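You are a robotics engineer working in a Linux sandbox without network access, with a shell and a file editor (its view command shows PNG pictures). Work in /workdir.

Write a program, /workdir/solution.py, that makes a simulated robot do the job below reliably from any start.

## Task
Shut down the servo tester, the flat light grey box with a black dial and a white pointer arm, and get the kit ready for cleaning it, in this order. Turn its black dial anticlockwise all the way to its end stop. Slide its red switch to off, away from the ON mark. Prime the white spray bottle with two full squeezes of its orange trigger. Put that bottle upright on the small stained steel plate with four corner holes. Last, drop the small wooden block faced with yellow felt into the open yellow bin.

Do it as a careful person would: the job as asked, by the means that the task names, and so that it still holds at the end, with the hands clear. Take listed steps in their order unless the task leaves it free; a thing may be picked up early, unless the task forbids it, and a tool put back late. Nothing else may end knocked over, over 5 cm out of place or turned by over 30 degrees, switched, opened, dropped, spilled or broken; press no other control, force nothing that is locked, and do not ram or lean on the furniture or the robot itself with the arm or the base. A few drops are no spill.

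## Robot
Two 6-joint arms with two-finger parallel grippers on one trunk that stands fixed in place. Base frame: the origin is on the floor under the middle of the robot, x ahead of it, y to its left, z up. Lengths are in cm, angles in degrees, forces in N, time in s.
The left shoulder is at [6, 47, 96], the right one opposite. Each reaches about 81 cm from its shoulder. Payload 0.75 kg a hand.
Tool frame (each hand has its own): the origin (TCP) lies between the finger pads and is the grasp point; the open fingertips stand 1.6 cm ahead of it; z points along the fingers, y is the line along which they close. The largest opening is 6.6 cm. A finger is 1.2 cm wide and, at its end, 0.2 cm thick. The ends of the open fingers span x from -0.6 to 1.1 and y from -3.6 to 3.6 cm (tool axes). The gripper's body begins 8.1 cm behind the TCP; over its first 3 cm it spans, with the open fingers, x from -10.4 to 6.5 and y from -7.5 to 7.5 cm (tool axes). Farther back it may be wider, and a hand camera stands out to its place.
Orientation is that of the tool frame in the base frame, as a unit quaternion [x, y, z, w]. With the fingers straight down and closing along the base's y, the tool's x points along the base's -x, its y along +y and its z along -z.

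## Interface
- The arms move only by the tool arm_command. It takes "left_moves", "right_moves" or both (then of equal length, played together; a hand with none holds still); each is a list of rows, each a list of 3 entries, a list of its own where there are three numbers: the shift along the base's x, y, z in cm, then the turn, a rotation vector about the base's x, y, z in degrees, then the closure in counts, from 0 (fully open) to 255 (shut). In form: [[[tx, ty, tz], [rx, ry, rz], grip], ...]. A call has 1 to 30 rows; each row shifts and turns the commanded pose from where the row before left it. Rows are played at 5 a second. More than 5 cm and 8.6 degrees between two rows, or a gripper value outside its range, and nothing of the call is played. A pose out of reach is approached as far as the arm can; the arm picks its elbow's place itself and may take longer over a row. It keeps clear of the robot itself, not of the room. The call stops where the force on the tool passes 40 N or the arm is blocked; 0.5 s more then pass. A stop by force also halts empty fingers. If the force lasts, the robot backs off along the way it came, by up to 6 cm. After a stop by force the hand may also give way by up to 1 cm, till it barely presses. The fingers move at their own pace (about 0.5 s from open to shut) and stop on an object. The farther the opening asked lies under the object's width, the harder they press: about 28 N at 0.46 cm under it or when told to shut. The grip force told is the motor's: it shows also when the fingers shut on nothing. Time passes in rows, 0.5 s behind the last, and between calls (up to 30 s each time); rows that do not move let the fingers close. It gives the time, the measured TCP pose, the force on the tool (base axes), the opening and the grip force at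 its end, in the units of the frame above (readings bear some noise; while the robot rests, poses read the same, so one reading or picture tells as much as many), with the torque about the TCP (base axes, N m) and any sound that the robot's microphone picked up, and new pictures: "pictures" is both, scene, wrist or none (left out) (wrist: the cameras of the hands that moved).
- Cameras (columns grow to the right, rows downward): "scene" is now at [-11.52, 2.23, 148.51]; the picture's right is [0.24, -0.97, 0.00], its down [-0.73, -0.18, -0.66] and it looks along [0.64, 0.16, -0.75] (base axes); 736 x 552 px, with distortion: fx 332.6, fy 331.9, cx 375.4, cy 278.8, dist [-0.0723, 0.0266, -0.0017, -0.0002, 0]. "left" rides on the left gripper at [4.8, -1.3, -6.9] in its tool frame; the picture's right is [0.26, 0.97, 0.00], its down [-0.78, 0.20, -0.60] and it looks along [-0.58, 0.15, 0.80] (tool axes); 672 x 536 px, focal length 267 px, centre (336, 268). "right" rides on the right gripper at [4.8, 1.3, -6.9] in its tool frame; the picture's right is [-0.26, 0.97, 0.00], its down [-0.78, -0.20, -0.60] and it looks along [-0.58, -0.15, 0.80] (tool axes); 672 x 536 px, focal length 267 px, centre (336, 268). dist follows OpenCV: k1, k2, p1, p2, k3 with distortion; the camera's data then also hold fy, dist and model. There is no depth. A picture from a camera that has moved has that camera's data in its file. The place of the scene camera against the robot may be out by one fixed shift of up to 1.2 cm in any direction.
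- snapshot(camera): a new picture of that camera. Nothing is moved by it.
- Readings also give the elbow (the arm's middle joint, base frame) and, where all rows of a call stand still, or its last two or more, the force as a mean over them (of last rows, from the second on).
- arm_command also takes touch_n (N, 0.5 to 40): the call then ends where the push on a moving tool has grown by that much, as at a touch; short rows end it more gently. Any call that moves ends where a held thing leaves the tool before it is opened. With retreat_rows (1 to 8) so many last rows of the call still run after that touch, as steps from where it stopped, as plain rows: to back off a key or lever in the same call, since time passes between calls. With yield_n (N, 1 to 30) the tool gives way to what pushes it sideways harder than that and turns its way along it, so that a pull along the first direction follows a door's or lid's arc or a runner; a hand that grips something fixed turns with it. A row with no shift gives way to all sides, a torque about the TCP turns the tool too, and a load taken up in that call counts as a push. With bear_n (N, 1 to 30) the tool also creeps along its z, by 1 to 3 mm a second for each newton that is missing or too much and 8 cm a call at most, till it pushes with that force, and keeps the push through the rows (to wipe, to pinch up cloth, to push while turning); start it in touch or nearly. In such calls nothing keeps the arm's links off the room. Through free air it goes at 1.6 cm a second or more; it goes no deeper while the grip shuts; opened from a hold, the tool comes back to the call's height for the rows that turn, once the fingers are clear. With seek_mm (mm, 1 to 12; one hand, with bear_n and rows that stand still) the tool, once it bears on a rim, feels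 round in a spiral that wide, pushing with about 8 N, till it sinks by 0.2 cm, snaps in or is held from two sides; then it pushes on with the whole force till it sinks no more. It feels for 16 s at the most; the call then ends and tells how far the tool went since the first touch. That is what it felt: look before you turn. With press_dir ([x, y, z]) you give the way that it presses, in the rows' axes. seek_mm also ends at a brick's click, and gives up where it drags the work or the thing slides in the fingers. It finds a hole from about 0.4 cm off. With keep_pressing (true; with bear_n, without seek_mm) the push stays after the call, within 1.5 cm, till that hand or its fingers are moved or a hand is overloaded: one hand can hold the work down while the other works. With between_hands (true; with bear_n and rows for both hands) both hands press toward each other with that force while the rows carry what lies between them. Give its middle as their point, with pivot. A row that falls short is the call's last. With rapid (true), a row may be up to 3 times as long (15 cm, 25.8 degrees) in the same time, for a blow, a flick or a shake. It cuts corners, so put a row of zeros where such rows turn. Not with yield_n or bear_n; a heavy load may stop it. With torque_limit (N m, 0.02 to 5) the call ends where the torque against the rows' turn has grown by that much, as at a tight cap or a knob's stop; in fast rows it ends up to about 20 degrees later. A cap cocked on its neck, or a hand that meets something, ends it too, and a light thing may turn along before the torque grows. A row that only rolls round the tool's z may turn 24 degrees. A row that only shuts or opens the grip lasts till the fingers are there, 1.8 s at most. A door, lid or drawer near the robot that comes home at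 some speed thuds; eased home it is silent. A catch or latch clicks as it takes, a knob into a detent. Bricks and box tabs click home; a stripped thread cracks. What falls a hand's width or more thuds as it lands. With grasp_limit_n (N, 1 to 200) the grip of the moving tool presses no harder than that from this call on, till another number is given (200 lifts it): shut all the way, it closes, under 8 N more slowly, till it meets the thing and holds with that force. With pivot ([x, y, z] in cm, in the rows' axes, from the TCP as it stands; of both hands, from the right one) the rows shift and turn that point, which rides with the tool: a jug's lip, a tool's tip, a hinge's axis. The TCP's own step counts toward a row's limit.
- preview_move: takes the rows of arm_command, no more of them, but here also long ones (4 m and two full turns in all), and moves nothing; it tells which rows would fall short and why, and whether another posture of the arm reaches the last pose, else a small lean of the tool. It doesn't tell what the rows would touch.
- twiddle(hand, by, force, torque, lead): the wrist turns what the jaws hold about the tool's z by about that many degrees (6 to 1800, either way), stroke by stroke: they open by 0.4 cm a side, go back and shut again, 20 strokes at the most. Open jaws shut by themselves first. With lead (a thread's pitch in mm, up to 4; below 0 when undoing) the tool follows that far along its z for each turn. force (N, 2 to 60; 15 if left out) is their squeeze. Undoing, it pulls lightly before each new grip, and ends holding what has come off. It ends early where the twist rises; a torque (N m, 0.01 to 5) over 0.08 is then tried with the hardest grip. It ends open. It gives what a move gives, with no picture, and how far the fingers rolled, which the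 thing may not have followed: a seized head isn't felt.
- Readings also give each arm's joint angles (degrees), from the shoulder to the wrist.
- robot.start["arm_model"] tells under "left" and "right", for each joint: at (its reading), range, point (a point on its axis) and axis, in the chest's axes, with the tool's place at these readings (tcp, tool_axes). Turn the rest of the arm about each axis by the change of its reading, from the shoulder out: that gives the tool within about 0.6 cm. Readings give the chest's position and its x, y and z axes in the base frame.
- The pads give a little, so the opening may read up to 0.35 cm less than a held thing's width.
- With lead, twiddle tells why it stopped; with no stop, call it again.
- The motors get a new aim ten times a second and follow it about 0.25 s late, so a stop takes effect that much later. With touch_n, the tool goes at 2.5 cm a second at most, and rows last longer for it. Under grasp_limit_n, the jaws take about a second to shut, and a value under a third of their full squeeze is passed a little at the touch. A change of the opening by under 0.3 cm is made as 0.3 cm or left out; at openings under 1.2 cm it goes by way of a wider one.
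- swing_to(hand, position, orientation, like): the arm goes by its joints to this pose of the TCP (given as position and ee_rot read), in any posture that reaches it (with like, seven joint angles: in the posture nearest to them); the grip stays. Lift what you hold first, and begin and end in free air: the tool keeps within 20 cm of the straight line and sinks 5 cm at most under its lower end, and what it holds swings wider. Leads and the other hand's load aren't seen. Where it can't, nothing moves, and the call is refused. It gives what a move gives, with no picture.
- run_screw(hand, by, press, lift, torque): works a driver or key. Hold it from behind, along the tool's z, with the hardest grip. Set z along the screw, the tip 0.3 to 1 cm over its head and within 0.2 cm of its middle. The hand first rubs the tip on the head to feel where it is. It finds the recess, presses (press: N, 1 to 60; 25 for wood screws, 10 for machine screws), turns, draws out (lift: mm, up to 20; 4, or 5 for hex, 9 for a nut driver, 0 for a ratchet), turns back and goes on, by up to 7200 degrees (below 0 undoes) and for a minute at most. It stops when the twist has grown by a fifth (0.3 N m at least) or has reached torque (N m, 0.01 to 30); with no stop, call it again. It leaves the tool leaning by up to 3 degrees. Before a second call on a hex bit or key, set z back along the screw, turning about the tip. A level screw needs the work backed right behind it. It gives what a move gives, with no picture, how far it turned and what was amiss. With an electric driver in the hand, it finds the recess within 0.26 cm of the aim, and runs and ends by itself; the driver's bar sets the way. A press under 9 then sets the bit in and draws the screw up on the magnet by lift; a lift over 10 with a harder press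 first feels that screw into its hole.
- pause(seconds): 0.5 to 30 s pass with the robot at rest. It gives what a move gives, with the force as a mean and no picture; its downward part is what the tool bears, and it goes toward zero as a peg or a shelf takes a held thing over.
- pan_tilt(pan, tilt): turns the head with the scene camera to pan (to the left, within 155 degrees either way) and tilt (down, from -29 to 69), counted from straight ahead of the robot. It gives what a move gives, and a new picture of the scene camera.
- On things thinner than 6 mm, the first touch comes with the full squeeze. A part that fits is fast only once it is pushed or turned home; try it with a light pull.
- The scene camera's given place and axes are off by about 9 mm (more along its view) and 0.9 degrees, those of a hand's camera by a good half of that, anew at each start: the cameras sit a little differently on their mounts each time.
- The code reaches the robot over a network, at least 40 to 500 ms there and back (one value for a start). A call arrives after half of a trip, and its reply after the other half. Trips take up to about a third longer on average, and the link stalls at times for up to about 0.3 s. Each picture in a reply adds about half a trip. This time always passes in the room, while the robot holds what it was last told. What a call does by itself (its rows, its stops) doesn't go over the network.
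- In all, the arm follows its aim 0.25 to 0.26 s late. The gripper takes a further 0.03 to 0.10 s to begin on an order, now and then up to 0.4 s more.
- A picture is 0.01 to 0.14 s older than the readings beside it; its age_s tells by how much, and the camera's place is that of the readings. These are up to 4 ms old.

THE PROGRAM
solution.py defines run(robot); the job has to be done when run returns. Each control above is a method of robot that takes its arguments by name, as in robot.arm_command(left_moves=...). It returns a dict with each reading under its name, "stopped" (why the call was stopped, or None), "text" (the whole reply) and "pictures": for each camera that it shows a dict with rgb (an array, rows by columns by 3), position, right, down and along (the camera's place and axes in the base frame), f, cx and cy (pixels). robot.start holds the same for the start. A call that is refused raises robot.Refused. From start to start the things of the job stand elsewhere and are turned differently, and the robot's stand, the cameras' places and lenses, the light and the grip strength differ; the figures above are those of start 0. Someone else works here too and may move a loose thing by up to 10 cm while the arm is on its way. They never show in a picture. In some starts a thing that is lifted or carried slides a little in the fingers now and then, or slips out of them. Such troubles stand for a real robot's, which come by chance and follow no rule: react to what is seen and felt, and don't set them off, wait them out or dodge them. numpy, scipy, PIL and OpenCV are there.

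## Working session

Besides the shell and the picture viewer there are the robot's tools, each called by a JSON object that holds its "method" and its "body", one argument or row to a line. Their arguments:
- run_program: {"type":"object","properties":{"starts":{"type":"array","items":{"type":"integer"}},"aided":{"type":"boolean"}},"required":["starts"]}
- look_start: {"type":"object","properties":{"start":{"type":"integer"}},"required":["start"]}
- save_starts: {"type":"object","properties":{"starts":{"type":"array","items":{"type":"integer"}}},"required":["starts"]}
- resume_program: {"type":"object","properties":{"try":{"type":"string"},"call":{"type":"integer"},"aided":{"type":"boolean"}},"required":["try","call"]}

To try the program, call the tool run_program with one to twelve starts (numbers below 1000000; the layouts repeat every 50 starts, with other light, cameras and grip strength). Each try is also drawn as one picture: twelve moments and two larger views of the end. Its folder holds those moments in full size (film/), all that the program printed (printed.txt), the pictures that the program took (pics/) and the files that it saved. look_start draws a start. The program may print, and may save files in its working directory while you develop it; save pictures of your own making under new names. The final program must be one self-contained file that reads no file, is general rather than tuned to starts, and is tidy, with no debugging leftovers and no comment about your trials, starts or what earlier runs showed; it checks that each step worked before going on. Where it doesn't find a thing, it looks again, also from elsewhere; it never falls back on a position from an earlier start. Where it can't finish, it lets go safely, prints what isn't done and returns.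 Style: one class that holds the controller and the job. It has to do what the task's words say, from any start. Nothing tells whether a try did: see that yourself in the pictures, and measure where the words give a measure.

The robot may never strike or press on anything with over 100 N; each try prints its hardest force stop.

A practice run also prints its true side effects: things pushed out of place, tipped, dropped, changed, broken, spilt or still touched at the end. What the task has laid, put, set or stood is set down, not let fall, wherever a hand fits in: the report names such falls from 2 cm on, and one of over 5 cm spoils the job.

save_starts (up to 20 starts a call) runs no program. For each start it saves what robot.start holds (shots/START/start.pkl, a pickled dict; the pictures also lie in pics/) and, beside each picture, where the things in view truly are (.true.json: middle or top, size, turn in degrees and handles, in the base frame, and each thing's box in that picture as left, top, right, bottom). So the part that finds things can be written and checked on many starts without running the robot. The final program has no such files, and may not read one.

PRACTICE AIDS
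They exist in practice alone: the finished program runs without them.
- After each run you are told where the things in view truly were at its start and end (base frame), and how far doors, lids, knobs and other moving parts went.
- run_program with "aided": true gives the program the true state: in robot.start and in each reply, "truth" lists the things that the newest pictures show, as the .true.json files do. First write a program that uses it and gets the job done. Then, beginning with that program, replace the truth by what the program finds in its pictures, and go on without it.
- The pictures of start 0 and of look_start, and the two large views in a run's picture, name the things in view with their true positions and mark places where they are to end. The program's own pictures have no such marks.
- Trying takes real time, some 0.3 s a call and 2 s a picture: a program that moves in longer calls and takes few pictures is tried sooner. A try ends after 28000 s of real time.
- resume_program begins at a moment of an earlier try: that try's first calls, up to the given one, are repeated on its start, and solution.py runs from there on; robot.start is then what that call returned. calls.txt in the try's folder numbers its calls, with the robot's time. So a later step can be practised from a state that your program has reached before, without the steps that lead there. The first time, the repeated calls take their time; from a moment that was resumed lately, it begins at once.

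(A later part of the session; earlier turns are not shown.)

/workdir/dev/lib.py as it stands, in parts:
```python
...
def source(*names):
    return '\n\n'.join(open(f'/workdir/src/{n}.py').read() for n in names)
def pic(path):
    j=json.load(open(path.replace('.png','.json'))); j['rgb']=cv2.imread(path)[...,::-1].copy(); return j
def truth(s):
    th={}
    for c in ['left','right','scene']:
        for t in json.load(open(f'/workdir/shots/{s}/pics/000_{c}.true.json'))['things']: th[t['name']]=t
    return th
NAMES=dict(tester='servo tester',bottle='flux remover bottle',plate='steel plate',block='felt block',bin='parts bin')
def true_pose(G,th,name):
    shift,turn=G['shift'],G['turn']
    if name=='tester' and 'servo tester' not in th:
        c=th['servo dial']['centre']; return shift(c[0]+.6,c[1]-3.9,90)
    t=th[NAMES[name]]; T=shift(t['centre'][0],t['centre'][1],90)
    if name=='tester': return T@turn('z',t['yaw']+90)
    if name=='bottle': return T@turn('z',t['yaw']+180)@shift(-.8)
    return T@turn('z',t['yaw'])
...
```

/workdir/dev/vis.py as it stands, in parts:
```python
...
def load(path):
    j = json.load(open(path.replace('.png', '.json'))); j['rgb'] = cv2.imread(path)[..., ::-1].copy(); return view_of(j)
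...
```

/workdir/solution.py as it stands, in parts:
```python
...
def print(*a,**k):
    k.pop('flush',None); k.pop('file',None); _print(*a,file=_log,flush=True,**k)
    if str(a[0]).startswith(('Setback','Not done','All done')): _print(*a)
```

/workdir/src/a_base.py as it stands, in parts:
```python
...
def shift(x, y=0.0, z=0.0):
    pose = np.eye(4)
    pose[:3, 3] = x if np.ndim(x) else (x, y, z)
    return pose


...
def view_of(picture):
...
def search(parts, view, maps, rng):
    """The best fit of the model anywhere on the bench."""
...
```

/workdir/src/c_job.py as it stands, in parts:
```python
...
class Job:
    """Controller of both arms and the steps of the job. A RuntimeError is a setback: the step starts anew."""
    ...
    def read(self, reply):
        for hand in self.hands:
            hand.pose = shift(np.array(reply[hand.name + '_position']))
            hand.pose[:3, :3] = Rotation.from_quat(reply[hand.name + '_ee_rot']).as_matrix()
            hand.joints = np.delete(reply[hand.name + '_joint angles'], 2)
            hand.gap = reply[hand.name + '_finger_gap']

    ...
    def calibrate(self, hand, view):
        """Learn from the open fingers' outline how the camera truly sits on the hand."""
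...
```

View /workdir/runs/029_start16/looks.png

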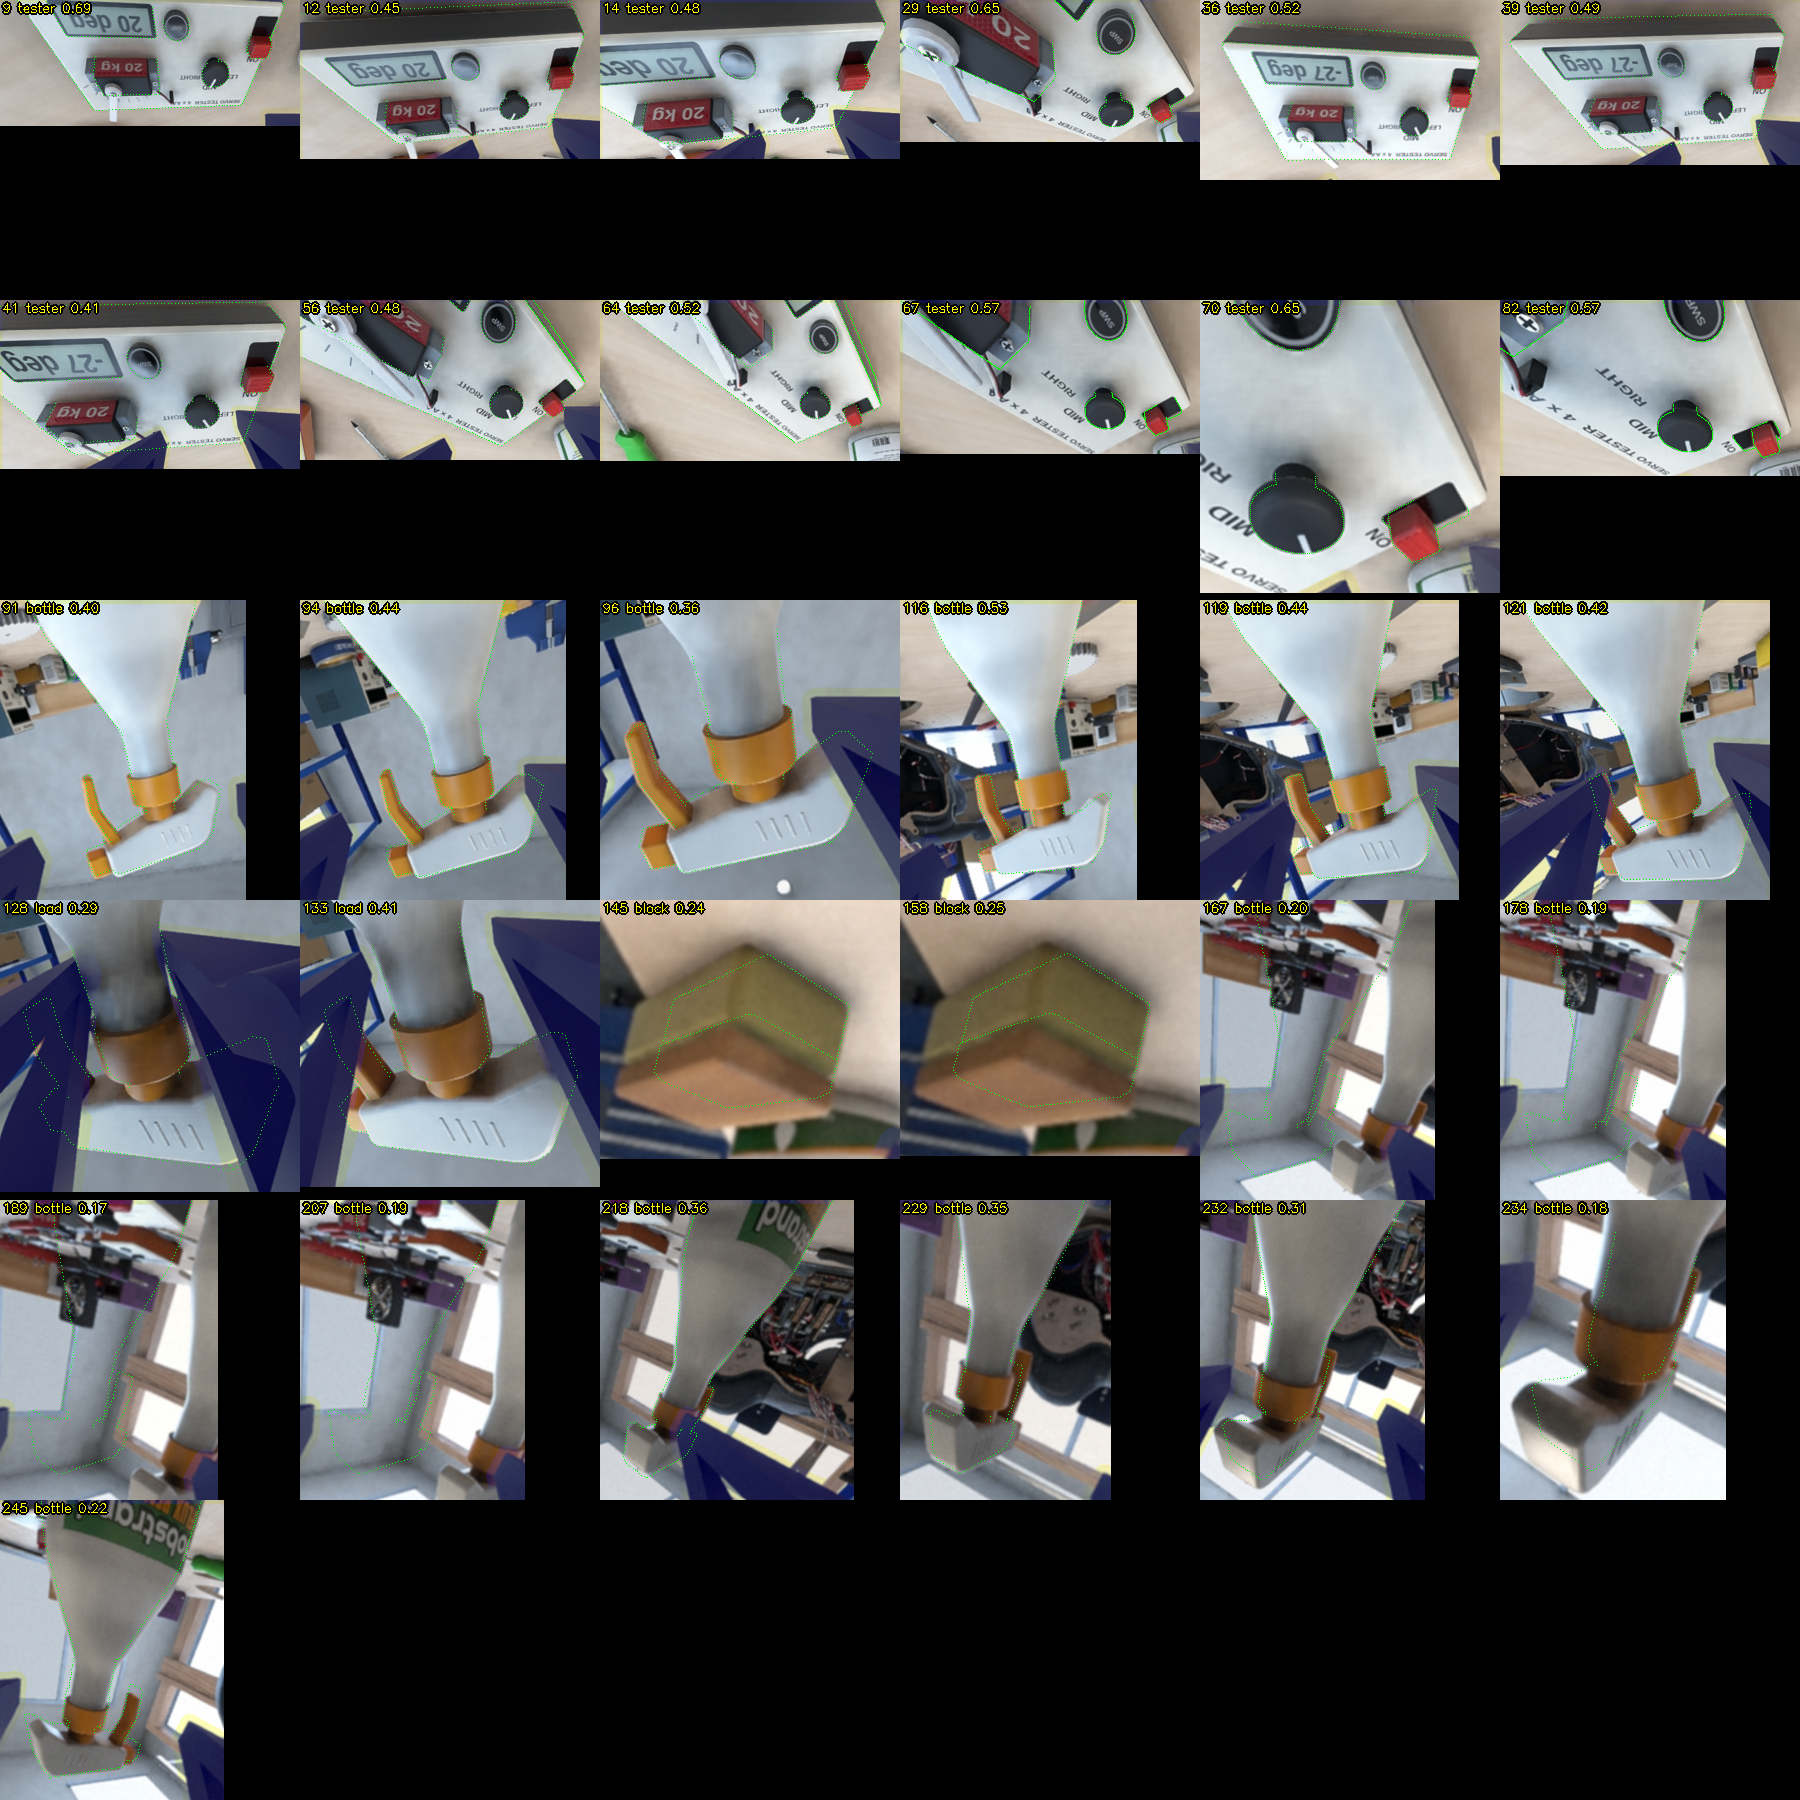

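```bash
cd /workdir && cat dev/lib.py; ls runs/029_start16 runs/029_start16/pics | head -70 | tr '\n' ' '; cat runs/029_start16/pics/145_left.json; grep -E "survey|plan |Setback|look|ROOM|==" runs/029_start24/log.txt | sed -n '/drop the block/,$p' | sed -e 's/err//g; s/score //; s/ mount / m/; s/  */ /g; s/\[ /[/g' | cut -c1-190 | head -14
```

```text
import sys,json,pickle,glob,os,time
import numpy as np, cv2
np.set_printoptions(linewidth=200,suppress=True,precision=2)
def source(*names):
    return '\n\n'.join(open(f'/workdir/src/{n}.py').read() for n in names)
def pic(path):
    j=json.load(open(path.replace('.png','.json'))); j['rgb']=cv2.imread(path)[...,::-1].copy(); return j
def truth(s):
    th={}
    for c in ['left','right','scene']:
        for t in json.load(open(f'/workdir/shots/{s}/pics/000_{c}.true.json'))['things']: th[t['name']]=t
    return th
NAMES=dict(tester='servo tester',bottle='flux remover bottle',plate='steel plate',block='felt block',bin='parts bin')
def true_pose(G,th,name):
    shift,turn=G['shift'],G['turn']
    if name=='tester' and 'servo tester' not in th:
        c=th['servo dial']['centre']; return shift(c[0]+.6,c[1]-3.9,90)
    t=th[NAMES[name]]; T=shift(t['centre'][0],t['centre'][1],90)
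    if name=='tester': return T@turn('z',t['yaw']+90)
    if name=='bottle': return T@turn('z',t['yaw']+180)@shift(-.8)
    return T@turn('z',t['yaw'])
def draw(G,parts,view,placed,size=300,pad=10):
    P,N,W=G['outline'](parts,view,placed,700); uv=G['project'](view,G['apply'](placed,P)); h,w=view.log.shape[:2]
    uv=uv[(uv>0).all(1)&(uv<[w,h]).all(1)]
    rgb=(np.exp(view.log)-15).clip(0,255); rgb[view.hidden>0]=rgb[view.hidden>0]*[1,1,.5]+[0,0,60]; rgb=rgb.astype('u1')
    if len(uv)<2: uv=np.array([[0,0],[w,h]])
    l,t=np.maximum(uv.min(0)-pad,0).astype(int); r,b=np.minimum(uv.max(0)+pad,[w,h]).astype(int); S=size/max(r-l,b-t)
    im=cv2.resize(rgb[t:b,l:r,::-1],None,fx=S,fy=S,interpolation=cv2.INTER_CUBIC)
    for p in uv: cv2.circle(im,tuple(((p-[l,t]+.5)*S).astype(int).tolist()),0,(0,255,0),-1)
    return im
def label(im,text):
    cv2.putText(im,text,(2,12),0,.42,(0,0,0),3); cv2.putText(im,text,(2,12),0,.42,(0,255,255),1); return im
def sheet(ims,out,cols):
    h=max(i.shape[0] for i in ims); w=max(i.shape[1] for i in ims); M=np.zeros((((len(ims)+cols-1)//cols)*h,cols*w,3),'u1')
    for k,i in enumerate(ims): M[k//cols*h:k//cols*h+i.shape[0],k%cols*w:k%cols*w+i.shape[1]]=i
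    cv2.imwrite(out,M)
runs/029_start16: calls.txt film film.png log.txt looks.png pics printed.txt solution.py  runs/029_start16/pics: 000_left.json 000_left.png 000_right.json 000_right.png 000_scene.json 000_scene.png 005_scene.json 005_scene.png 006_scene.json 006_scene.png 011_right.json 011_right.png 015_right.json 015_right.png 017_right.json 017_right.png 036_right.json 036_right.png 041_scene.json 041_scene.png 044_right.json 044_right.png 048_right.json 048_right.png 050_right.json 050_right.png 069_right.json 069_right.png 074_scene.json 074_scene.png 079_right.json 079_right.png 082_right.json 082_right.png 086_right.json 086_right.png 100_right.json 100_right.png 105_scene.json 105_scene.png 111_right.json 111_right.png 114_right.json 114_right.png 116_right.json 116_right.png 134_scene.json 134_scene.png 140_right.json 140_right.png 143_right.json 143_right.png 145_right.json 145_right.png 153_right.json 153_right.png 159_right.json 159_right.png 168_scene.json 291.5 [178] == drop the block into the bin
291.5 [179] survey 2.3s bottle 0.44 (2.1 2.0 0.5 y-6 t0) block 0.58 (0.7 2.0 0.0 y-1 t0) bin 1.03 (1.7 3.3 0.0 y-1 t0) tester 0.44 (0.2 1.0 0.0 y-2 t0) plate 0.26 (1.0 2.6 0.0 y-1 t0)
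291.5 [180] survey 1.7s bottle 0.37 (2.1 2.0 0.5 y-7 t0) block 0.63 (0.7 2.0 0.0 y-1 t0) bin 1.00 (1.7 3.3 0.0 y-1 t0) tester 0.37 (0.2 1.0 0.0 y-2 t0) plate 0.22 (1.0 2.6 0.0 y-1 t0)
291.5 [180] plan block left flip 1 cost 3.59 heading -73 lean 56 [27. 25. 83. 59. 44. -80.] goal [57. 16.]
323.7 [184] look block 0.37 seen 1.00 (1.2 -0.4 0.1 y-4 t0) d [-2.39 -0.24 0.08 -2.9 ] skew [-1.2 2.8 0.8] m0.90
326.7 [187] look block 0.25 seen 1.00 (1.2 -0.4 0.1 y-4 t0) d [0.32 -0.13 0.02 1. ] skew [-1.2 2.8 0.8] m0.90
Setback (drop the block into the bin): the block is not where it was
332.6 [190] == drop the block into the bin
332.6 [191] survey 1.5s bottle 0.46 (2.6 -0.3 0.5 y-7 t0) block 0.40 (1.2 -0.4 0.0 y-1 t0) bin 0.98 (2.1 0.9 0.0 y-1 t0) tester 0.47 (0.7 -1.3 0.0 y-1 t0) plate 0.30 (1.4 0.2 0.0 y-1 t0)
332.6 [192] survey 2.4s bottle 0.43 (2.6 -0.3 0.5 y-7 t0) block 0.58 (1.2 -0.4 0.0 y-1 t0) bin 0.89 (2.1 0.9 0.0 y-1 t0) tester 0.48 (0.7 -1.3 0.0 y-1 t0) plate 0.26 (1.4 0.2 0.0 y-1 t0)
332.6 [192] plan block left flip 1 cost 3.48 heading -73 lean 56 [29. 28. 78. 57. 43. -77.] goal [56. -2.]
354.8 [196] look block 0.32 seen 1.00 (1.2 -0.6 0.1 y-5 t0) d [-0.21 -0.07 0.06 -3.68] skew [-1.2 1.5 0.8] m0.90
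357.5 [199] look block 0.24 seen 1.00 (1.2 -0.6 0.1 y-5 t0) d [0.23 -0.13 0. 0.75] skew [-1.2 1.5 0.8] m0.90
Setback (drop the block into the bin): the block is not where it wascat: runs/029_start16/pics/145_left.json: No such file or directory
```

```bash
cd /workdir && python - <<'E'
import cv2,numpy as np
a=cv2.imread('runs/029_start24/looks.png'); print(a.shape)
cv2.imwrite('m.png',cv2.resize(a[900:2100],None,fx=.75,fy=.75,interpolation=cv2.INTER_AREA))
E
for s in 9 5 22; do echo == $s; grep -B2 "Setback" runs/029_start$s/log.txt | sed -e 's/err//g; s/score //; s/ mount / m/; s/  */ /g; s/\[ /[/g' | cut -c1-170; done
```

```text
(3300, 1800, 3)
== 9
 [116] MOVED block [50.7 20.6 91.8] > [49.9 23.8 91.8] yaw 96.0 > 96.0 0
191.3 [117] look block 0.14 seen 1.00 (0.9 -3.9 0.0 y2 t0) d [0. 0.45 0. 0.19] skew [-0.3 0.4 0.5] m0.89
Setback (put the bottle on the plate): the block is not where it was
== 5
200.7 [167] carried, miss [0.13 0.05 0. ] [-0.09 0.07 -0.09] q [45.1 50.4] F [-8.7, -5.7, -10.1]
200.7 [167] lifted 3.8 gap 2.55
Setback (put the bottle on the plate): no way to carry it there
--
214.6 [178] survey 0.5s bottle 0.44 (-0.2 -0.0 0.0 y-4 t0) block 0.70 (-0.5 0.2 0.0 y-1 t0) bin 0.74 (0.1 1.0 0.0 y-6 t0) tester 0.38 (-1.0 -0.2 0.0 y-2 t0) plate 0.45 (-
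214.6 [178] plan bottle right flip 1 cost 3.48 heading 28 lean 88 [38. 19. 102. -161. 31. 164.] goal [56. 12.]
Setback (put the bottle on the plate): it found no way there; nothing moved
--
329.6 [265] look block 0.45 seen 1.00 (-0.4 -0.5 -0.2 y-3 t0) d [0.07 0.03 -0.04 0.41] skew [2.1 -3.9 -2.1] m0.87
331.4 [267] look block 0.39 seen 1.00 (-0.4 -0.4 -0.2 y-3 t0) d [0.04 0.03 -0. -0.14] skew [2.3 -3.9 -2.3] m0.89
Setback (drop the block into the bin): the hand does not get to its place
== 22
 [19] heard : click
 34.2 [23] look tester 0.12 seen 0.98 (-2.4 -0.5 0.0 y-42 t0) d [-0.8 -1.08 -0.01 2.03] skew [-4. 1.7 2.3] m0.89
Setback (turn the dial to its stop): the tester is not where it was
--
 [41] heard : click
 62.5 [45] look tester 0.24 seen 0.95 (0.8 0.1 0.0 y-2 t0) d [-0.49 0.45 -0.01 4.56] skew [-3.4 1.3 1.9] m0.89
Setback (turn the dial to its stop): the tester is not where it was
--
146.4 [117] carried, miss [0.11 0.1 0.28] [-0.13 0.31 -0.09] q [47.4 44.8] F [-1.8, -1.3, -11.7]
146.4 [117] lifted 4.1 gap 2.73
Setback (prime the bottle): no way to carry it there
--
 [275] MOVED block [49.3 11.7 91.9] > [48.8 8.9 91.8] yaw 91.0 > 93.0 0
332.4 [275] look block 0.15 seen 1.00 (0.4 3.0 0.0 y-4 t0) d [0.02 0.59 0.03 -1.37] skew [-0.8 -0.1 -0.2] m0.90
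Setback (drop the block into the bin): the block is not where it was
```

View /workdir/m.png

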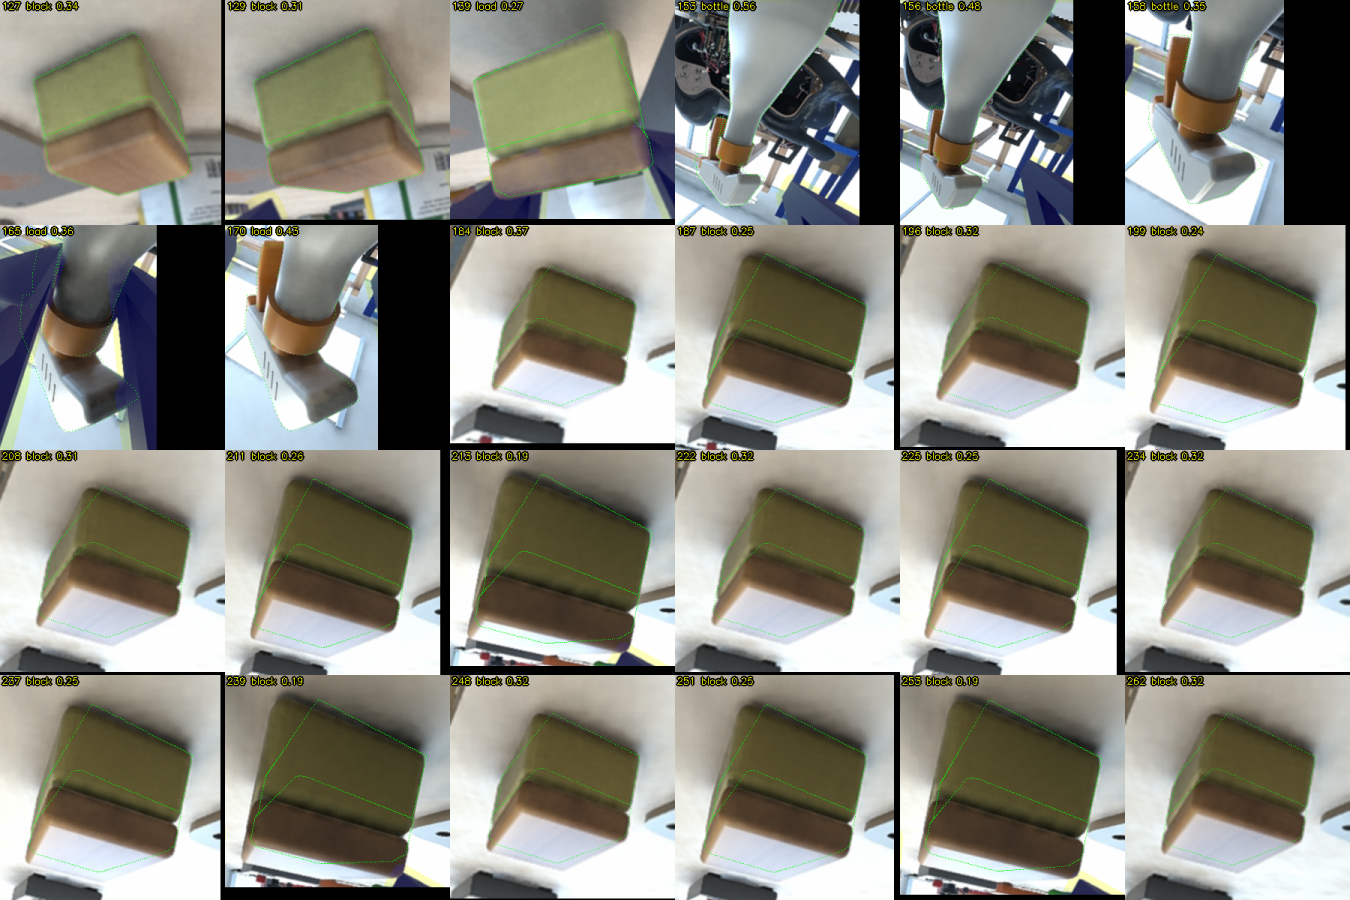

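```bash
cd /workdir && F='s/err//g; s/score //; s/ mount / m/; s/  */ /g; s/\[ /[/g'; echo == 22; sed -n '1,24p' runs/029_start22/log.txt | sed -e "$F" | cut -c1-150;  grep -B16 "Setback.*carry" runs/029_start22/log.txt | grep -v "look \|MOVED" | sed -e "$F" | cut -c1-150; echo == 5; grep -B18 "Setback.*carry" runs/029_start5/log.txt | grep -v "look \|MOVED" | sed -e "$F" | cut -c1-150; echo == 24; sed -n '/\[14[0-9]\] survey/,/== drop/p' runs/029_start24/log.txt | sed -e "$F" | cut -c1-170; grep "MOVED bottle" runs/029_start24/log.txt | tail -3
```

```text
== 22
 5.3 [3] == turn the dial to its stop
 6.5 [5] survey 5.7s bottle 0.43 (0.9 -0.0 0.0 y0 t0) block 0.65 (0.7 -0.1 0.0 y2 t0) bin 0.42 (-0.7 -0.4 0.0 y-2 t0) tester 0.31 (1.6 -0.6 0.0 y1 t0)
 6.5 [5] plan tester right flip 1 cost 0.85 heading -29 lean 36 [39. 22. 68. -34. 77. 72.] goal [63. -26.]
 16.1 [9] look tester 0.36 seen 0.99 (0.8 -0.7 0.0 y2 t0) d [-0.78 -0.03 0.03 1.4 ] skew [-2.6 1.4 1.8] m0.89
 19.0 [12] look tester 0.34 seen 0.93 (0.9 -0.5 0.0 y2 t0) d [0.08 0.19 -0. 0.1 ] skew [-3.4 1.5 2. ] m0.89
 20.5 [14] look tester 0.36 seen 0.88 (0.9 -0.4 0.0 y2 t0) d [-0.03 0.1 0. -0.25] skew [-4. 1.7 2.3] m0.89
 dial_mark -24.0
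 23.2 [16] closed in, miss [0.03 0.07 0.03] [-0. 0.1 0. ]
 26.5 [18] pinch gap 2.29
 [19] MOVED tester [58. -30. 92.7] > [61.4 -29.9 93.3] yaw -90.0 > -45.0 1
 [19] heard : click
 34.2 [23] look tester 0.12 seen 0.98 (-2.4 -0.5 0.0 y-42 t0) d [-0.8 -1.08 -0.01 2.03] skew [-4. 1.7 2.3] m0.89
Setback (turn the dial to its stop): the tester is not where it was
 39.3 [26] == turn the dial to its stop
 39.3 [27] survey 2.0s bottle 0.60 (0.2 0.2 0.0 y0 t0) block 0.99 (-0.1 0.2 0.0 y1 t0) bin 0.60 (-1.4 -0.1 0.0 y-2 t0) tester 0.35 (1.1 -0.4 0.0 y1 t0
 39.3 [27] plan tester right flip 1 cost 0.84 heading -30 lean 36 [38. 22. 69. -34. 77. 72.] goal [62. -25.]
 45.1 [31] look tester 0.44 seen 1.00 (0.8 -0.9 0.0 y2 t0) d [-0.55 -0.05 0.01 1.15] skew [-1.9 1.2 1.3] m0.89
 47.9 [34] look tester 0.38 seen 0.89 (0.8 -0.6 0.0 y2 t0) d [0.21 0.2 -0. 0.3 ] skew [-2.7 1.4 1.5] m0.89
 49.4 [36] look tester 0.38 seen 0.84 (0.8 -0.4 0.0 y2 t0) d [0.15 0.08 0.01 0.29] skew [-3.4 1.3 1.9] m0.89
 dial_mark 19.5
 51.8 [38] closed in, miss [-0.01 -0.01 -0.06] [0.1 -0.1 -0.1]
 55.2 [40] pinch gap 2.31
 [41] heard : click
 62.5 [45] look tester 0.24 seen 0.95 (0.8 0.1 0.0 y-2 t0) d [-0.49 0.45 -0.01 4.56] skew [-3.4 1.3 1.9] m0.89
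120.7 [94] == prime the bottle
120.7 [95] survey 1.2s bottle 0.61 (-1.1 0.9 0.0 y0 t0) block 0.96 (-1.4 0.8 0.0 y1 t0) bin 0.54 (-2.7 0.5 0.0 y-3 t0) tester 0.46 (-0.1 0.2 0.0 y0 t0
120.7 [95] plan bottle right flip -1 cost 2.53 heading 11 lean 88 [62. 28. 88. 72. -54. -59.] goal [48. -0.]
139.6 [111] closed in, miss [-0.06 -0.01 -0.25] [-0.5 0.2 -0.1]
142.2 [113] pinch gap 2.73
143.7 [114] carried, miss [0.28 0.25 -0.41] [0.6 0.31 -0.35] q [47.2 49. ] F [-2.3, -3.1, -11.6]
144.5 [115] carried, miss [0.31 0.44 0.04] [0.1 -0.15 0.08] q [47.2 48.3] F [-2.8, -3.0, -10.8]
144.5 [115] lifted 2.5 gap 2.73
145.6 [116] carried, miss [0.04 0.06 -0.42] [-0.36 0.2 0.01] q [47.3 46.3] F [-2.2, -0.5, -11.3]
146.4 [117] carried, miss [0.11 0.1 0.28] [-0.13 0.31 -0.09] q [47.4 44.8] F [-1.8, -1.3, -11.7]
146.4 [117] lifted 4.1 gap 2.73
Setback (prime the bottle): no way to carry it there
== 5
 [134] heard : click
159.4 [134] squeeze gap 4.66
160.6 [135] squeeze gap 6.6
161.3 [136] -> True
171.7 [144] == put the bottle on the plate
171.7 [145] survey 0.5s bottle 0.45 (0.1 0.2 0.0 y-5 t0) block 0.71 (-0.3 0.4 0.0 y-1 t0) bin 0.75 (0.3 1.2 0.0 y-6 t0) tester 0.43 (-0.7 -0.0 0.0 y-2
171.7 [145] plan bottle right flip -1 cost 3.46 heading 12 lean 88 [49. 26. 92. 60. -44. -50.] goal [56. -8.]
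195.7 [163] closed in, miss [-0.01 -0.01 -0.02] [0.2 -0.2 0.2]
198.3 [165] pinch gap 2.55
199.7 [166] carried, miss [0.35 0.22 -0.14] [0.35 -0.2 -0. ] q [45.1 53.1] F [-8.4, -5.7, -10.7]
199.7 [166] lifted 2.4 gap 2.55
200.7 [167] carried, miss [0.13 0.05 0. ] [-0.09 0.07 -0.09] q [45.1 50.4] F [-8.7, -5.7, -10.1]
200.7 [167] lifted 3.8 gap 2.55
Setback (put the bottle on the plate): no way to carry it there
== 24
230.1 [147] survey 1.3s bottle 0.53 (1.0 0.5 0.0 y-4 t0) block 0.56 (0.3 0.2 0.0 y1 t0) bin 0.87 (1.3 1.5 0.0 y-1 t0) tester 0.37 (-0.2 -0.7 0.0 y-1 t0) plate 0.31 (1.3 0
230.1 [147] ROOM False 21s
230.1 [147] plan bottle left flip 1 cost 1.20 heading -25 lean 88 [48. 2. 128. -145. 43. 154.] goal [67. 4.]
260.1 [153] look bottle 0.56 seen 0.99 (1.6 2.5 -0.0 y-2 t0) d [-1.27 1.7 -0.01 1.66] skew [0.9 -0.1 0.5] m0.90
262.8 [156] look bottle 0.48 seen 0.99 (1.5 2.2 0.0 y-3 t0) d [0.11 -0.29 0.03 -0.59] skew [1.9 -0.3 0.8] m0.90
264.6 [158] look bottle 0.35 seen 1.00 (1.4 2.2 0.0 y-2 t0) d [-0.05 -0.05 0.01 0.68] skew [2.1 -0.5 0.9] m0.90
267.2 [160] closed in, miss [-0.1 0.04 0.04] [0.5 -0.2 0. ]
269.8 [162] pinch gap 2.64
 [163] MOVED bottle [54.8 10.1 101.2] > [56. 9.2 103.9] yaw 129.0 > 129.0 0
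271.4 [163] carried, miss [1.16 -0.91 0.07] [-0.17 -0.05 0.02] q [19.6 96.9] F [-9.0, 6.4, -10.0]
271.4 [163] lifted 2.6 gap 2.64
 [164] MOVED bottle [56. 9.2 103.9] > [65.9 3.4 105.7] yaw 129.0 > 128.0 2
274.4 [164] carried, miss [-0.43 0.16 1.36] [-0.66 -0.95 0.04] q [40.6 58.5] F [-19.2, 11.4, -2.5]
274.4 [165] load 0.36 seen 0.36 [-0.03 -0.03 0.19 -0.06 0.03 0.06]
 [166] MOVED bottle [65.9 3.4 105.7] > [66.3 3.4 103.2] yaw 128.0 > 128.0 0
276.3 [166] carried, miss [0.16 0.07 -0.32] [0.03 0.08 0.01] q [42.2 59.2] F [1.7, -1.4, 1.2]
277.3 [167] carried, miss [0.02 -0.05 0.02] [-0.24 -0.03 -0.06] q [42.3 59.8] F [2.9, -0.5, 0.6]
 [168] MOVED bottle [66.1 3.3 102.9] > [66.1 3.4 101.8] yaw 128.0 > 128.0 0
278.9 [168] slow move miss [-0.01 -0.03 -0.63] gap 2.64
280.0 [170] load 0.43 seen 1.00 [-0.2 0.11 0.11 -1.99 0.73 -1.51]
280.0 [170] -> False
291.5 [177] == put the bottle on the plate
291.5 [178] survey 2.0s bottle 0.46 (2.0 2.0 0.5 y-5 t0) block 0.59 (0.7 2.0 0.0 y-1 t0) bin 0.96 (1.7 3.3 0.0 y-1 t0) tester 0.40 (0.2 1.0 0.0 y-1 t0) plate 0.22 (1.2 2.
291.5 [178] -> True
291.5 [178] == drop the block into the bin
      [321] MOVED bottle [ 66.5   3.  103.9] > [ 67.7   7.  106.5] yaw 128.0 > 147.0 3
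      [323] MOVED bottle [ 67.7   7.  106.5] > [ 67.9   6.7 103.8] yaw 147.0 > 146.0 3
      [325] MOVED bottle [ 67.8   6.6 103.1] > [ 67.7   6.6 101.9] yaw 146.0 > 146.0 3
```

```bash
cd /workdir && F='s/err//g; s/score //; s/ mount / m/; s/  */ /g; s/\[ /[/g'; sed -n '/\[2[89][0-9]\] survey/,/\[33[0-9]\] survey/p' runs/029_start24/log.txt | grep -E "survey|plan|look|Setback|ROOM" | sed -e "$F" | cut -c1-200 | head -20; echo; grep -B8 "does not get" runs/029_start5/log.txt | sed -e "$F" | cut -c1-170; grep -h "MOVED tester" runs/*/log.txt | cut -c1-110
```

```text
605.5 [283] survey 2.1s bottle 0.42 (2.8 -0.4 0.5 y-8 t0) block 0.38 (1.3 -0.4 0.0 y-1 t0) bin 0.88 (2.3 0.9 0.0 y-1 t0) tester 0.46 (0.8 -1.4 0.0 y-1 t0) plate 0.23 (4.1 2.6 0.0 y89 t0)
605.5 [284] survey 2.4s bottle 0.44 (2.7 -0.4 0.5 y-8 t0) block 0.54 (1.3 -0.4 0.0 y-1 t0) bin 0.96 (2.3 0.9 0.0 y-1 t0) tester 0.40 (0.8 -1.4 0.0 y-1 t0) plate 0.25 (4.1 2.6 0.0 y89 t0)
605.5 [284] plan bottle left flip 1 cost 3.65 heading -45 lean 88 [28. 25. 93. 145. 30. -149.] goal [57. 14.]
621.1 [290] look bottle 0.43 seen 0.98 (1.1 1.9 0.6 y-2 t0) d [-2.81 -0.2 0.1 5.3 ] skew [0.8 2.9 1.2] m0.90
624.0 [293] look bottle 0.41 seen 0.99 (1.2 2.2 0.6 y-1 t0) d [-0.18 0.22 0. 1.07] skew [-0. 2.9 1.2] m0.90
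625.8 [295] look bottle 0.23 seen 1.00 (1.2 2.2 0.6 y-1 t0) d [0.02 -0.17 0.01 -0.48] skew [-0. 2.9 1.2] m0.90
Setback (drop the block into the bin): the bottle is not where it was
635.4 [301] survey 1.1s bottle 0.32 (1.2 2.2 0.5 y-4 t0) block 0.62 (-0.2 2.2 0.0 y-1 t0) bin 0.98 (0.8 3.4 0.0 y-1 t0) tester 0.48 (-0.7 1.2 0.0 y-1 t0) plate 0.22 (2.6 5.1 0.0 y89 t0)
635.4 [302] survey 0.5s bottle 0.46 (1.2 2.2 0.5 y-6 t0) block 0.64 (-0.2 2.2 0.0 y-1 t0) bin 1.03 (0.8 3.5 0.0 y-1 t0) tester 0.45 (-0.7 1.2 0.0 y-1 t0) plate 0.35 (2.6 5.1 0.0 y89 t0)
635.4 [302] plan bottle left flip 1 cost 1.83 heading -28 lean 88 [38. 19. 101. -159. 30. 162.] goal [68. 9.]
646.2 [308] look bottle 0.57 seen 0.99 (1.8 2.4 0.5 y-4 t0) d [0.12 0.68 0.03 1.86] skew [0.4 1.4 1. ] m0.90
649.0 [311] look bottle 0.45 seen 0.99 (1.7 2.3 0.6 y-4 t0) d [0.02 -0.24 0.02 -0.12] skew [1.2 1.4 1.3] m0.90
650.6 [313] look bottle 0.33 seen 1.00 (1.6 2.2 0.6 y-4 t0) d [0.04 -0.12 0.01 -0.2 ] skew [1.6 1.4 1.4] m0.90
678.9 [335] survey 2.2s bottle 0.52 (1.6 2.3 0.5 y-4 t0) block 0.55 (0.2 2.2 0.0 y-1 t0) bin 1.01 (1.2 3.5 0.0 y-1 t0) tester 0.44 (-0.3 1.2 0.0 y-1 t0) plate 0.19 (1.3 2.7 0.0 y-1 t0)

317.9 [256] -> True
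317.9 [256] == drop the block into the bin
317.9 [257] survey 0.6s bottle 0.71 (-0.9 -1.7 0.5 y1 t0) block 0.95 (-1.8 -1.6 0.0 y-1 t0) bin 0.81 (-1.0 -0.9 0.0 y-6 t0) tester 0.48 (-2.1 -2.2 0.0 y-2 t0) plate 0.36 
317.9 [258] survey 1.6s bottle 0.71 (-0.9 -1.7 0.5 y1 t0) block 0.92 (-1.8 -1.6 0.0 y-1 t0) bin 0.70 (-1.0 -0.9 0.0 y-6 t0) tester 0.52 (-2.1 -2.2 0.0 y-2 t0) plate 0.30 
317.9 [258] plan block left flip 1 cost 2.86 heading -83 lean 40 [30. 29. 64. 35. 65. -62.] goal [63. 32.]
326.9 [262] look block 0.42 seen 1.00 (-0.4 -0.5 -0.1 y-3 t0) d [0.91 -1.54 -0.13 -1.81] skew [2. -3.7 -1.3] m0.87
329.6 [265] look block 0.45 seen 1.00 (-0.4 -0.5 -0.2 y-3 t0) d [0.07 0.03 -0.04 0.41] skew [2.1 -3.9 -2.1] m0.87
331.4 [267] look block 0.39 seen 1.00 (-0.4 -0.4 -0.2 y-3 t0) d [0.04 0.03 -0. -0.14] skew [2.3 -3.9 -2.3] m0.89
Setback (drop the block into the bin): the hand does not get to its place
      [22] MOVED tester [ 58.1 -29.8  92.7] > [ 58.7 -31.2  93.1] yaw -91.0 > -87.0 2
      [227] MOVED tester [ 62.7 -35.3  92.7] > [ 61.6 -43.   92.7] yaw -89.0 > -59.0 0
      [78] MOVED tester [ 57.8 -30.1  92.7] > [ 56.6 -30.4  92.8] yaw -93.0 > -99.0 1
      [19] MOVED tester [ 58.  -30.   92.7] > [ 61.4 -29.9  93.3] yaw -90.0 > -45.0 1
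```

```bash
cd /workdir && F='s/err//g; s/score //; s/ mount / m/; s/  */ /g; s/\[ /[/g'; grep -l "227. MOVED tester" runs/*/log.txt; grep -h -B7 -A3 "227. MOVED tester" runs/*/log.txt | sed -e "$F" | cut -c1-170; grep -n "^2[67][0-9]\b" runs/029_start5/calls.txt | head -0; sed -n '266,278p' runs/029_start5/calls.txt | cut -c1-260
```

```text
runs/019_start24/log.txt
 [223] STOPPED stopped in row 2 (right hand): the force on the tool passed its limit at 40 N (the readings are from after the stop); the commanded pose is now the measure
Setback (put the bottle on the plate): stopped in row 2 (right hand): the force on the tool passed its limit at 40 N (the readings are from after the stop); the commanded
 [224] MOVED bottle [69.6 -13. 103.7] > [69.8 -12.8 101.3] yaw 98.0 > 98.0 4
325.4 [224] slow move miss [-0.26 -0.19 -0.62] gap 2.56
 [225] MOVED bottle [69.8 -12.8 101.3] > [69. -12.9 101.2] yaw 98.0 > 100.0 0
 [226] MOVED bottle [69. -12.9 101.2] > [58.5 -13.4 100.2] yaw 100.0 > 109.0 40
 [227] MOVED bottle [58.5 -13.4 100.2] > [55. -40.2 105.8] yaw 109.0 > 66.0 7
 [227] MOVED tester [62.7 -35.3 92.7] > [61.6 -43. 92.7] yaw -89.0 > -59.0 0
 [228] MOVED bottle [55. -40.2 105.8] > [56.2 -57.1 92.2] yaw 66.0 > 23.0 95
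335.6 [230] == put the bottle on the plate
371.3 [253] survey 8.4s bottle 0.00 (12.5 43.8 0.0 y68 t3) block 0.62 (-0.3 -0.0 0.0 y-2 t0) bin 0.90 (0.5 1.3 0.0 y-1 t0) tester 0.27 (-1.2 -1.2 0.0 y-1 t0) plate 0.39 (
266 331.5 s snapshot
267 332.9 s arm_command
268 333.6 s arm_command
269 334.4 s arm_command
270 335.5 s arm_command
271 337.5 s arm_command
272 339.0 s swing_to
273 340.2 s swing_to
274 340.3 s snapshot
275 340.9 s snapshot
276 343.1 s arm_command
277 344.5 s swing_to
278 345.9 s swing_to
```

```bash
cd /workdir && cat > dev/t_looks.py <<'E'
import sys,re; sys.path.insert(0,'/workdir/dev')
from lib import *
exec(source('a_base','b_arm','c_job')+'\n'+source('d_steps'))
G=globals()
def dataset(pattern):
    out=[]
    for d in sorted(sum((glob.glob(f'/workdir/runs/{p}*') for p in pattern),[])):
        n=int(d.split('start')[1])%50
        if n>=30: continue
        th=truth(n); calls=[l.split() for l in open(d+'/calls.txt')]
        pics=sorted(p for p in glob.glob(d+'/pics/*.png') if 'scene' not in p and '/000_' not in p)
        lines=open(d+'/log.txt').read().split('\n'); k=0; fresh=False; mounts={}
        if sum(' look ' in l or ' load score' in l for l in lines)!=len(pics): print('skip',d,file=sys.stderr); continue
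        for l in lines:
            m=re.search(r'MOVED +(\w+) .*> \[(.*)\] yaw \S+ > (\S+)',l)
            if m:
                name={'ts':'bin'}.get(m[1],m[1])
                if NAMES[name] in th: th[NAMES[name]]=dict(centre=[float(v) for v in m[2].split()],yaw=float(m[3]))
            if ' plan ' in l: fresh=True
            if ' load score' in l: k+=1
            m=re.search(r' look (\w+) score (\S+)',l)
            if m:
                h=pics[k][-9:-4].strip('_')
                if fresh:
                    T=true_pose(G,th,m[1])
                    if m[1]=='bottle' and th[NAMES['bottle']]['centre'][2]>101.5: T=shift(0,0,.5)@T
                    out.append(Record(run=d,pic=pics[k],hand=h,thing=m[1],T=T,score=float(m[2]),n=n))
                k+=1; fresh=False
    return out
MO={}
def mount(e):
    key=(e.run,e.hand)
    if key not in MO:
        st=pickle.load(open(f'/workdir/shots/{e.n}/start.pkl','rb')); P=shift(np.array(st[e.hand+'_position'])); P[:3,:3]=Rotation.from_quat(st[e.hand+'_ee_rot']).as_matrix()
        v=view_of(pic(f'{e.run}/pics/000_{e.hand}.png')); h=Record(given_mount=inv(P)@v.pose,gap=6.59,mount_score=0)
        Job.calibrate(Record(rng=np.random.default_rng(0)),h,v); MO[key]=h
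    return MO[key]
if __name__=='__main__':
    D=dataset(['019','029'])
    for e in D: h=mount(e); e.mount,e.given=h.mount,h.given_mount
    pickle.dump(D,open('/workdir/dev/looks.pkl','wb'))
    import collections; print(collections.Counter(e.thing for e in D))
E
OMP_NUM_THREADS=1 python dev/t_looks.py; cat dev/t_search.py
```

```text
Counter({'bottle': 63, 'block': 27, 'tester': 26})
import sys; sys.path.insert(0,'/workdir/dev')
from lib import *
exec(source('a_base','b_arm')); G=globals(); rng=np.random.default_rng(0)
models=dict(bottle=bottle_model(),block=block_model(),bin=bin_model(),tester=tester_model(),plate=plate_model())
ims=[]
for a in sys.argv[2:]:
    t0=time.time()
    if a.isdigit():
        s=int(a); st=pickle.load(open(f'shots/{s}/start.pkl','rb')); v=view_of(st['pictures']['scene'])
        for h,sd in (('left',-1),('right',1)):
            B=arm_balls(Record(side=sd),np.delete(st[h+'_joint angles'],2)); X=apply(inv(v.pose),B[:,:3])
            for u,x,b in zip(project(v,X),X,B): cv2.circle(v.hidden,tuple(u.astype(int).tolist()),int((b[3]+1)*v.focus[0]/x[2]),1,-1)
    else: s=int(a.split('start')[1].split('/')[0])%50; v=view_of(pic(a))
    th=truth(s); out='%2d'%s
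    maps=likeness(v)
    for n,parts in models.items():
        f=search(parts,v,maps,np.eye(4),rng)
        try: T=true_pose(G,th,n)
        except KeyError: T=np.eye(4)
        def ok(f): return norm(f.pose[:2,3]-T[:2,3])<6 and abs(wrap(bearing(f.pose[:2,0])-bearing(T[:2,0]),360 if n in('bottle','tester') else 180))<12
        P=outline(parts,v,inv(v.pose)@T,200)[0]; vis=1-sample(v.hidden,project(v,apply(inv(v.pose)@T,P))).mean() if len(P) else 0
        e=(f.pose-T)[:2,3]; ey=wrap(bearing(f.pose[:2,0])-bearing(T[:2,0]),360 if n in('bottle','tester') else 180)
        out+=' | %s %s %.2f %4.1f %4.1f %3d'%(n[:3],'  ' if ok(f) else 'XX' if vis>.6 else '--',f.merit,*e,ey)
        if not ok(f) and vis>.6: ims+=[label(draw(G,parts,v,inv(v.pose)@f.pose,200),f'{s} {n} found'),label(draw(G,parts,v,inv(v.pose)@T,200),'true')]
        if f.merit>.15: hide(v,parts,inv(v.pose)@f.pose,1)
    print(out,'%.1f'%(time.time()-t0),flush=True)
if ims: sheet(ims,sys.argv[1],8)skip /workdir/runs/019_start22
skip /workdir/runs/019_start24
```

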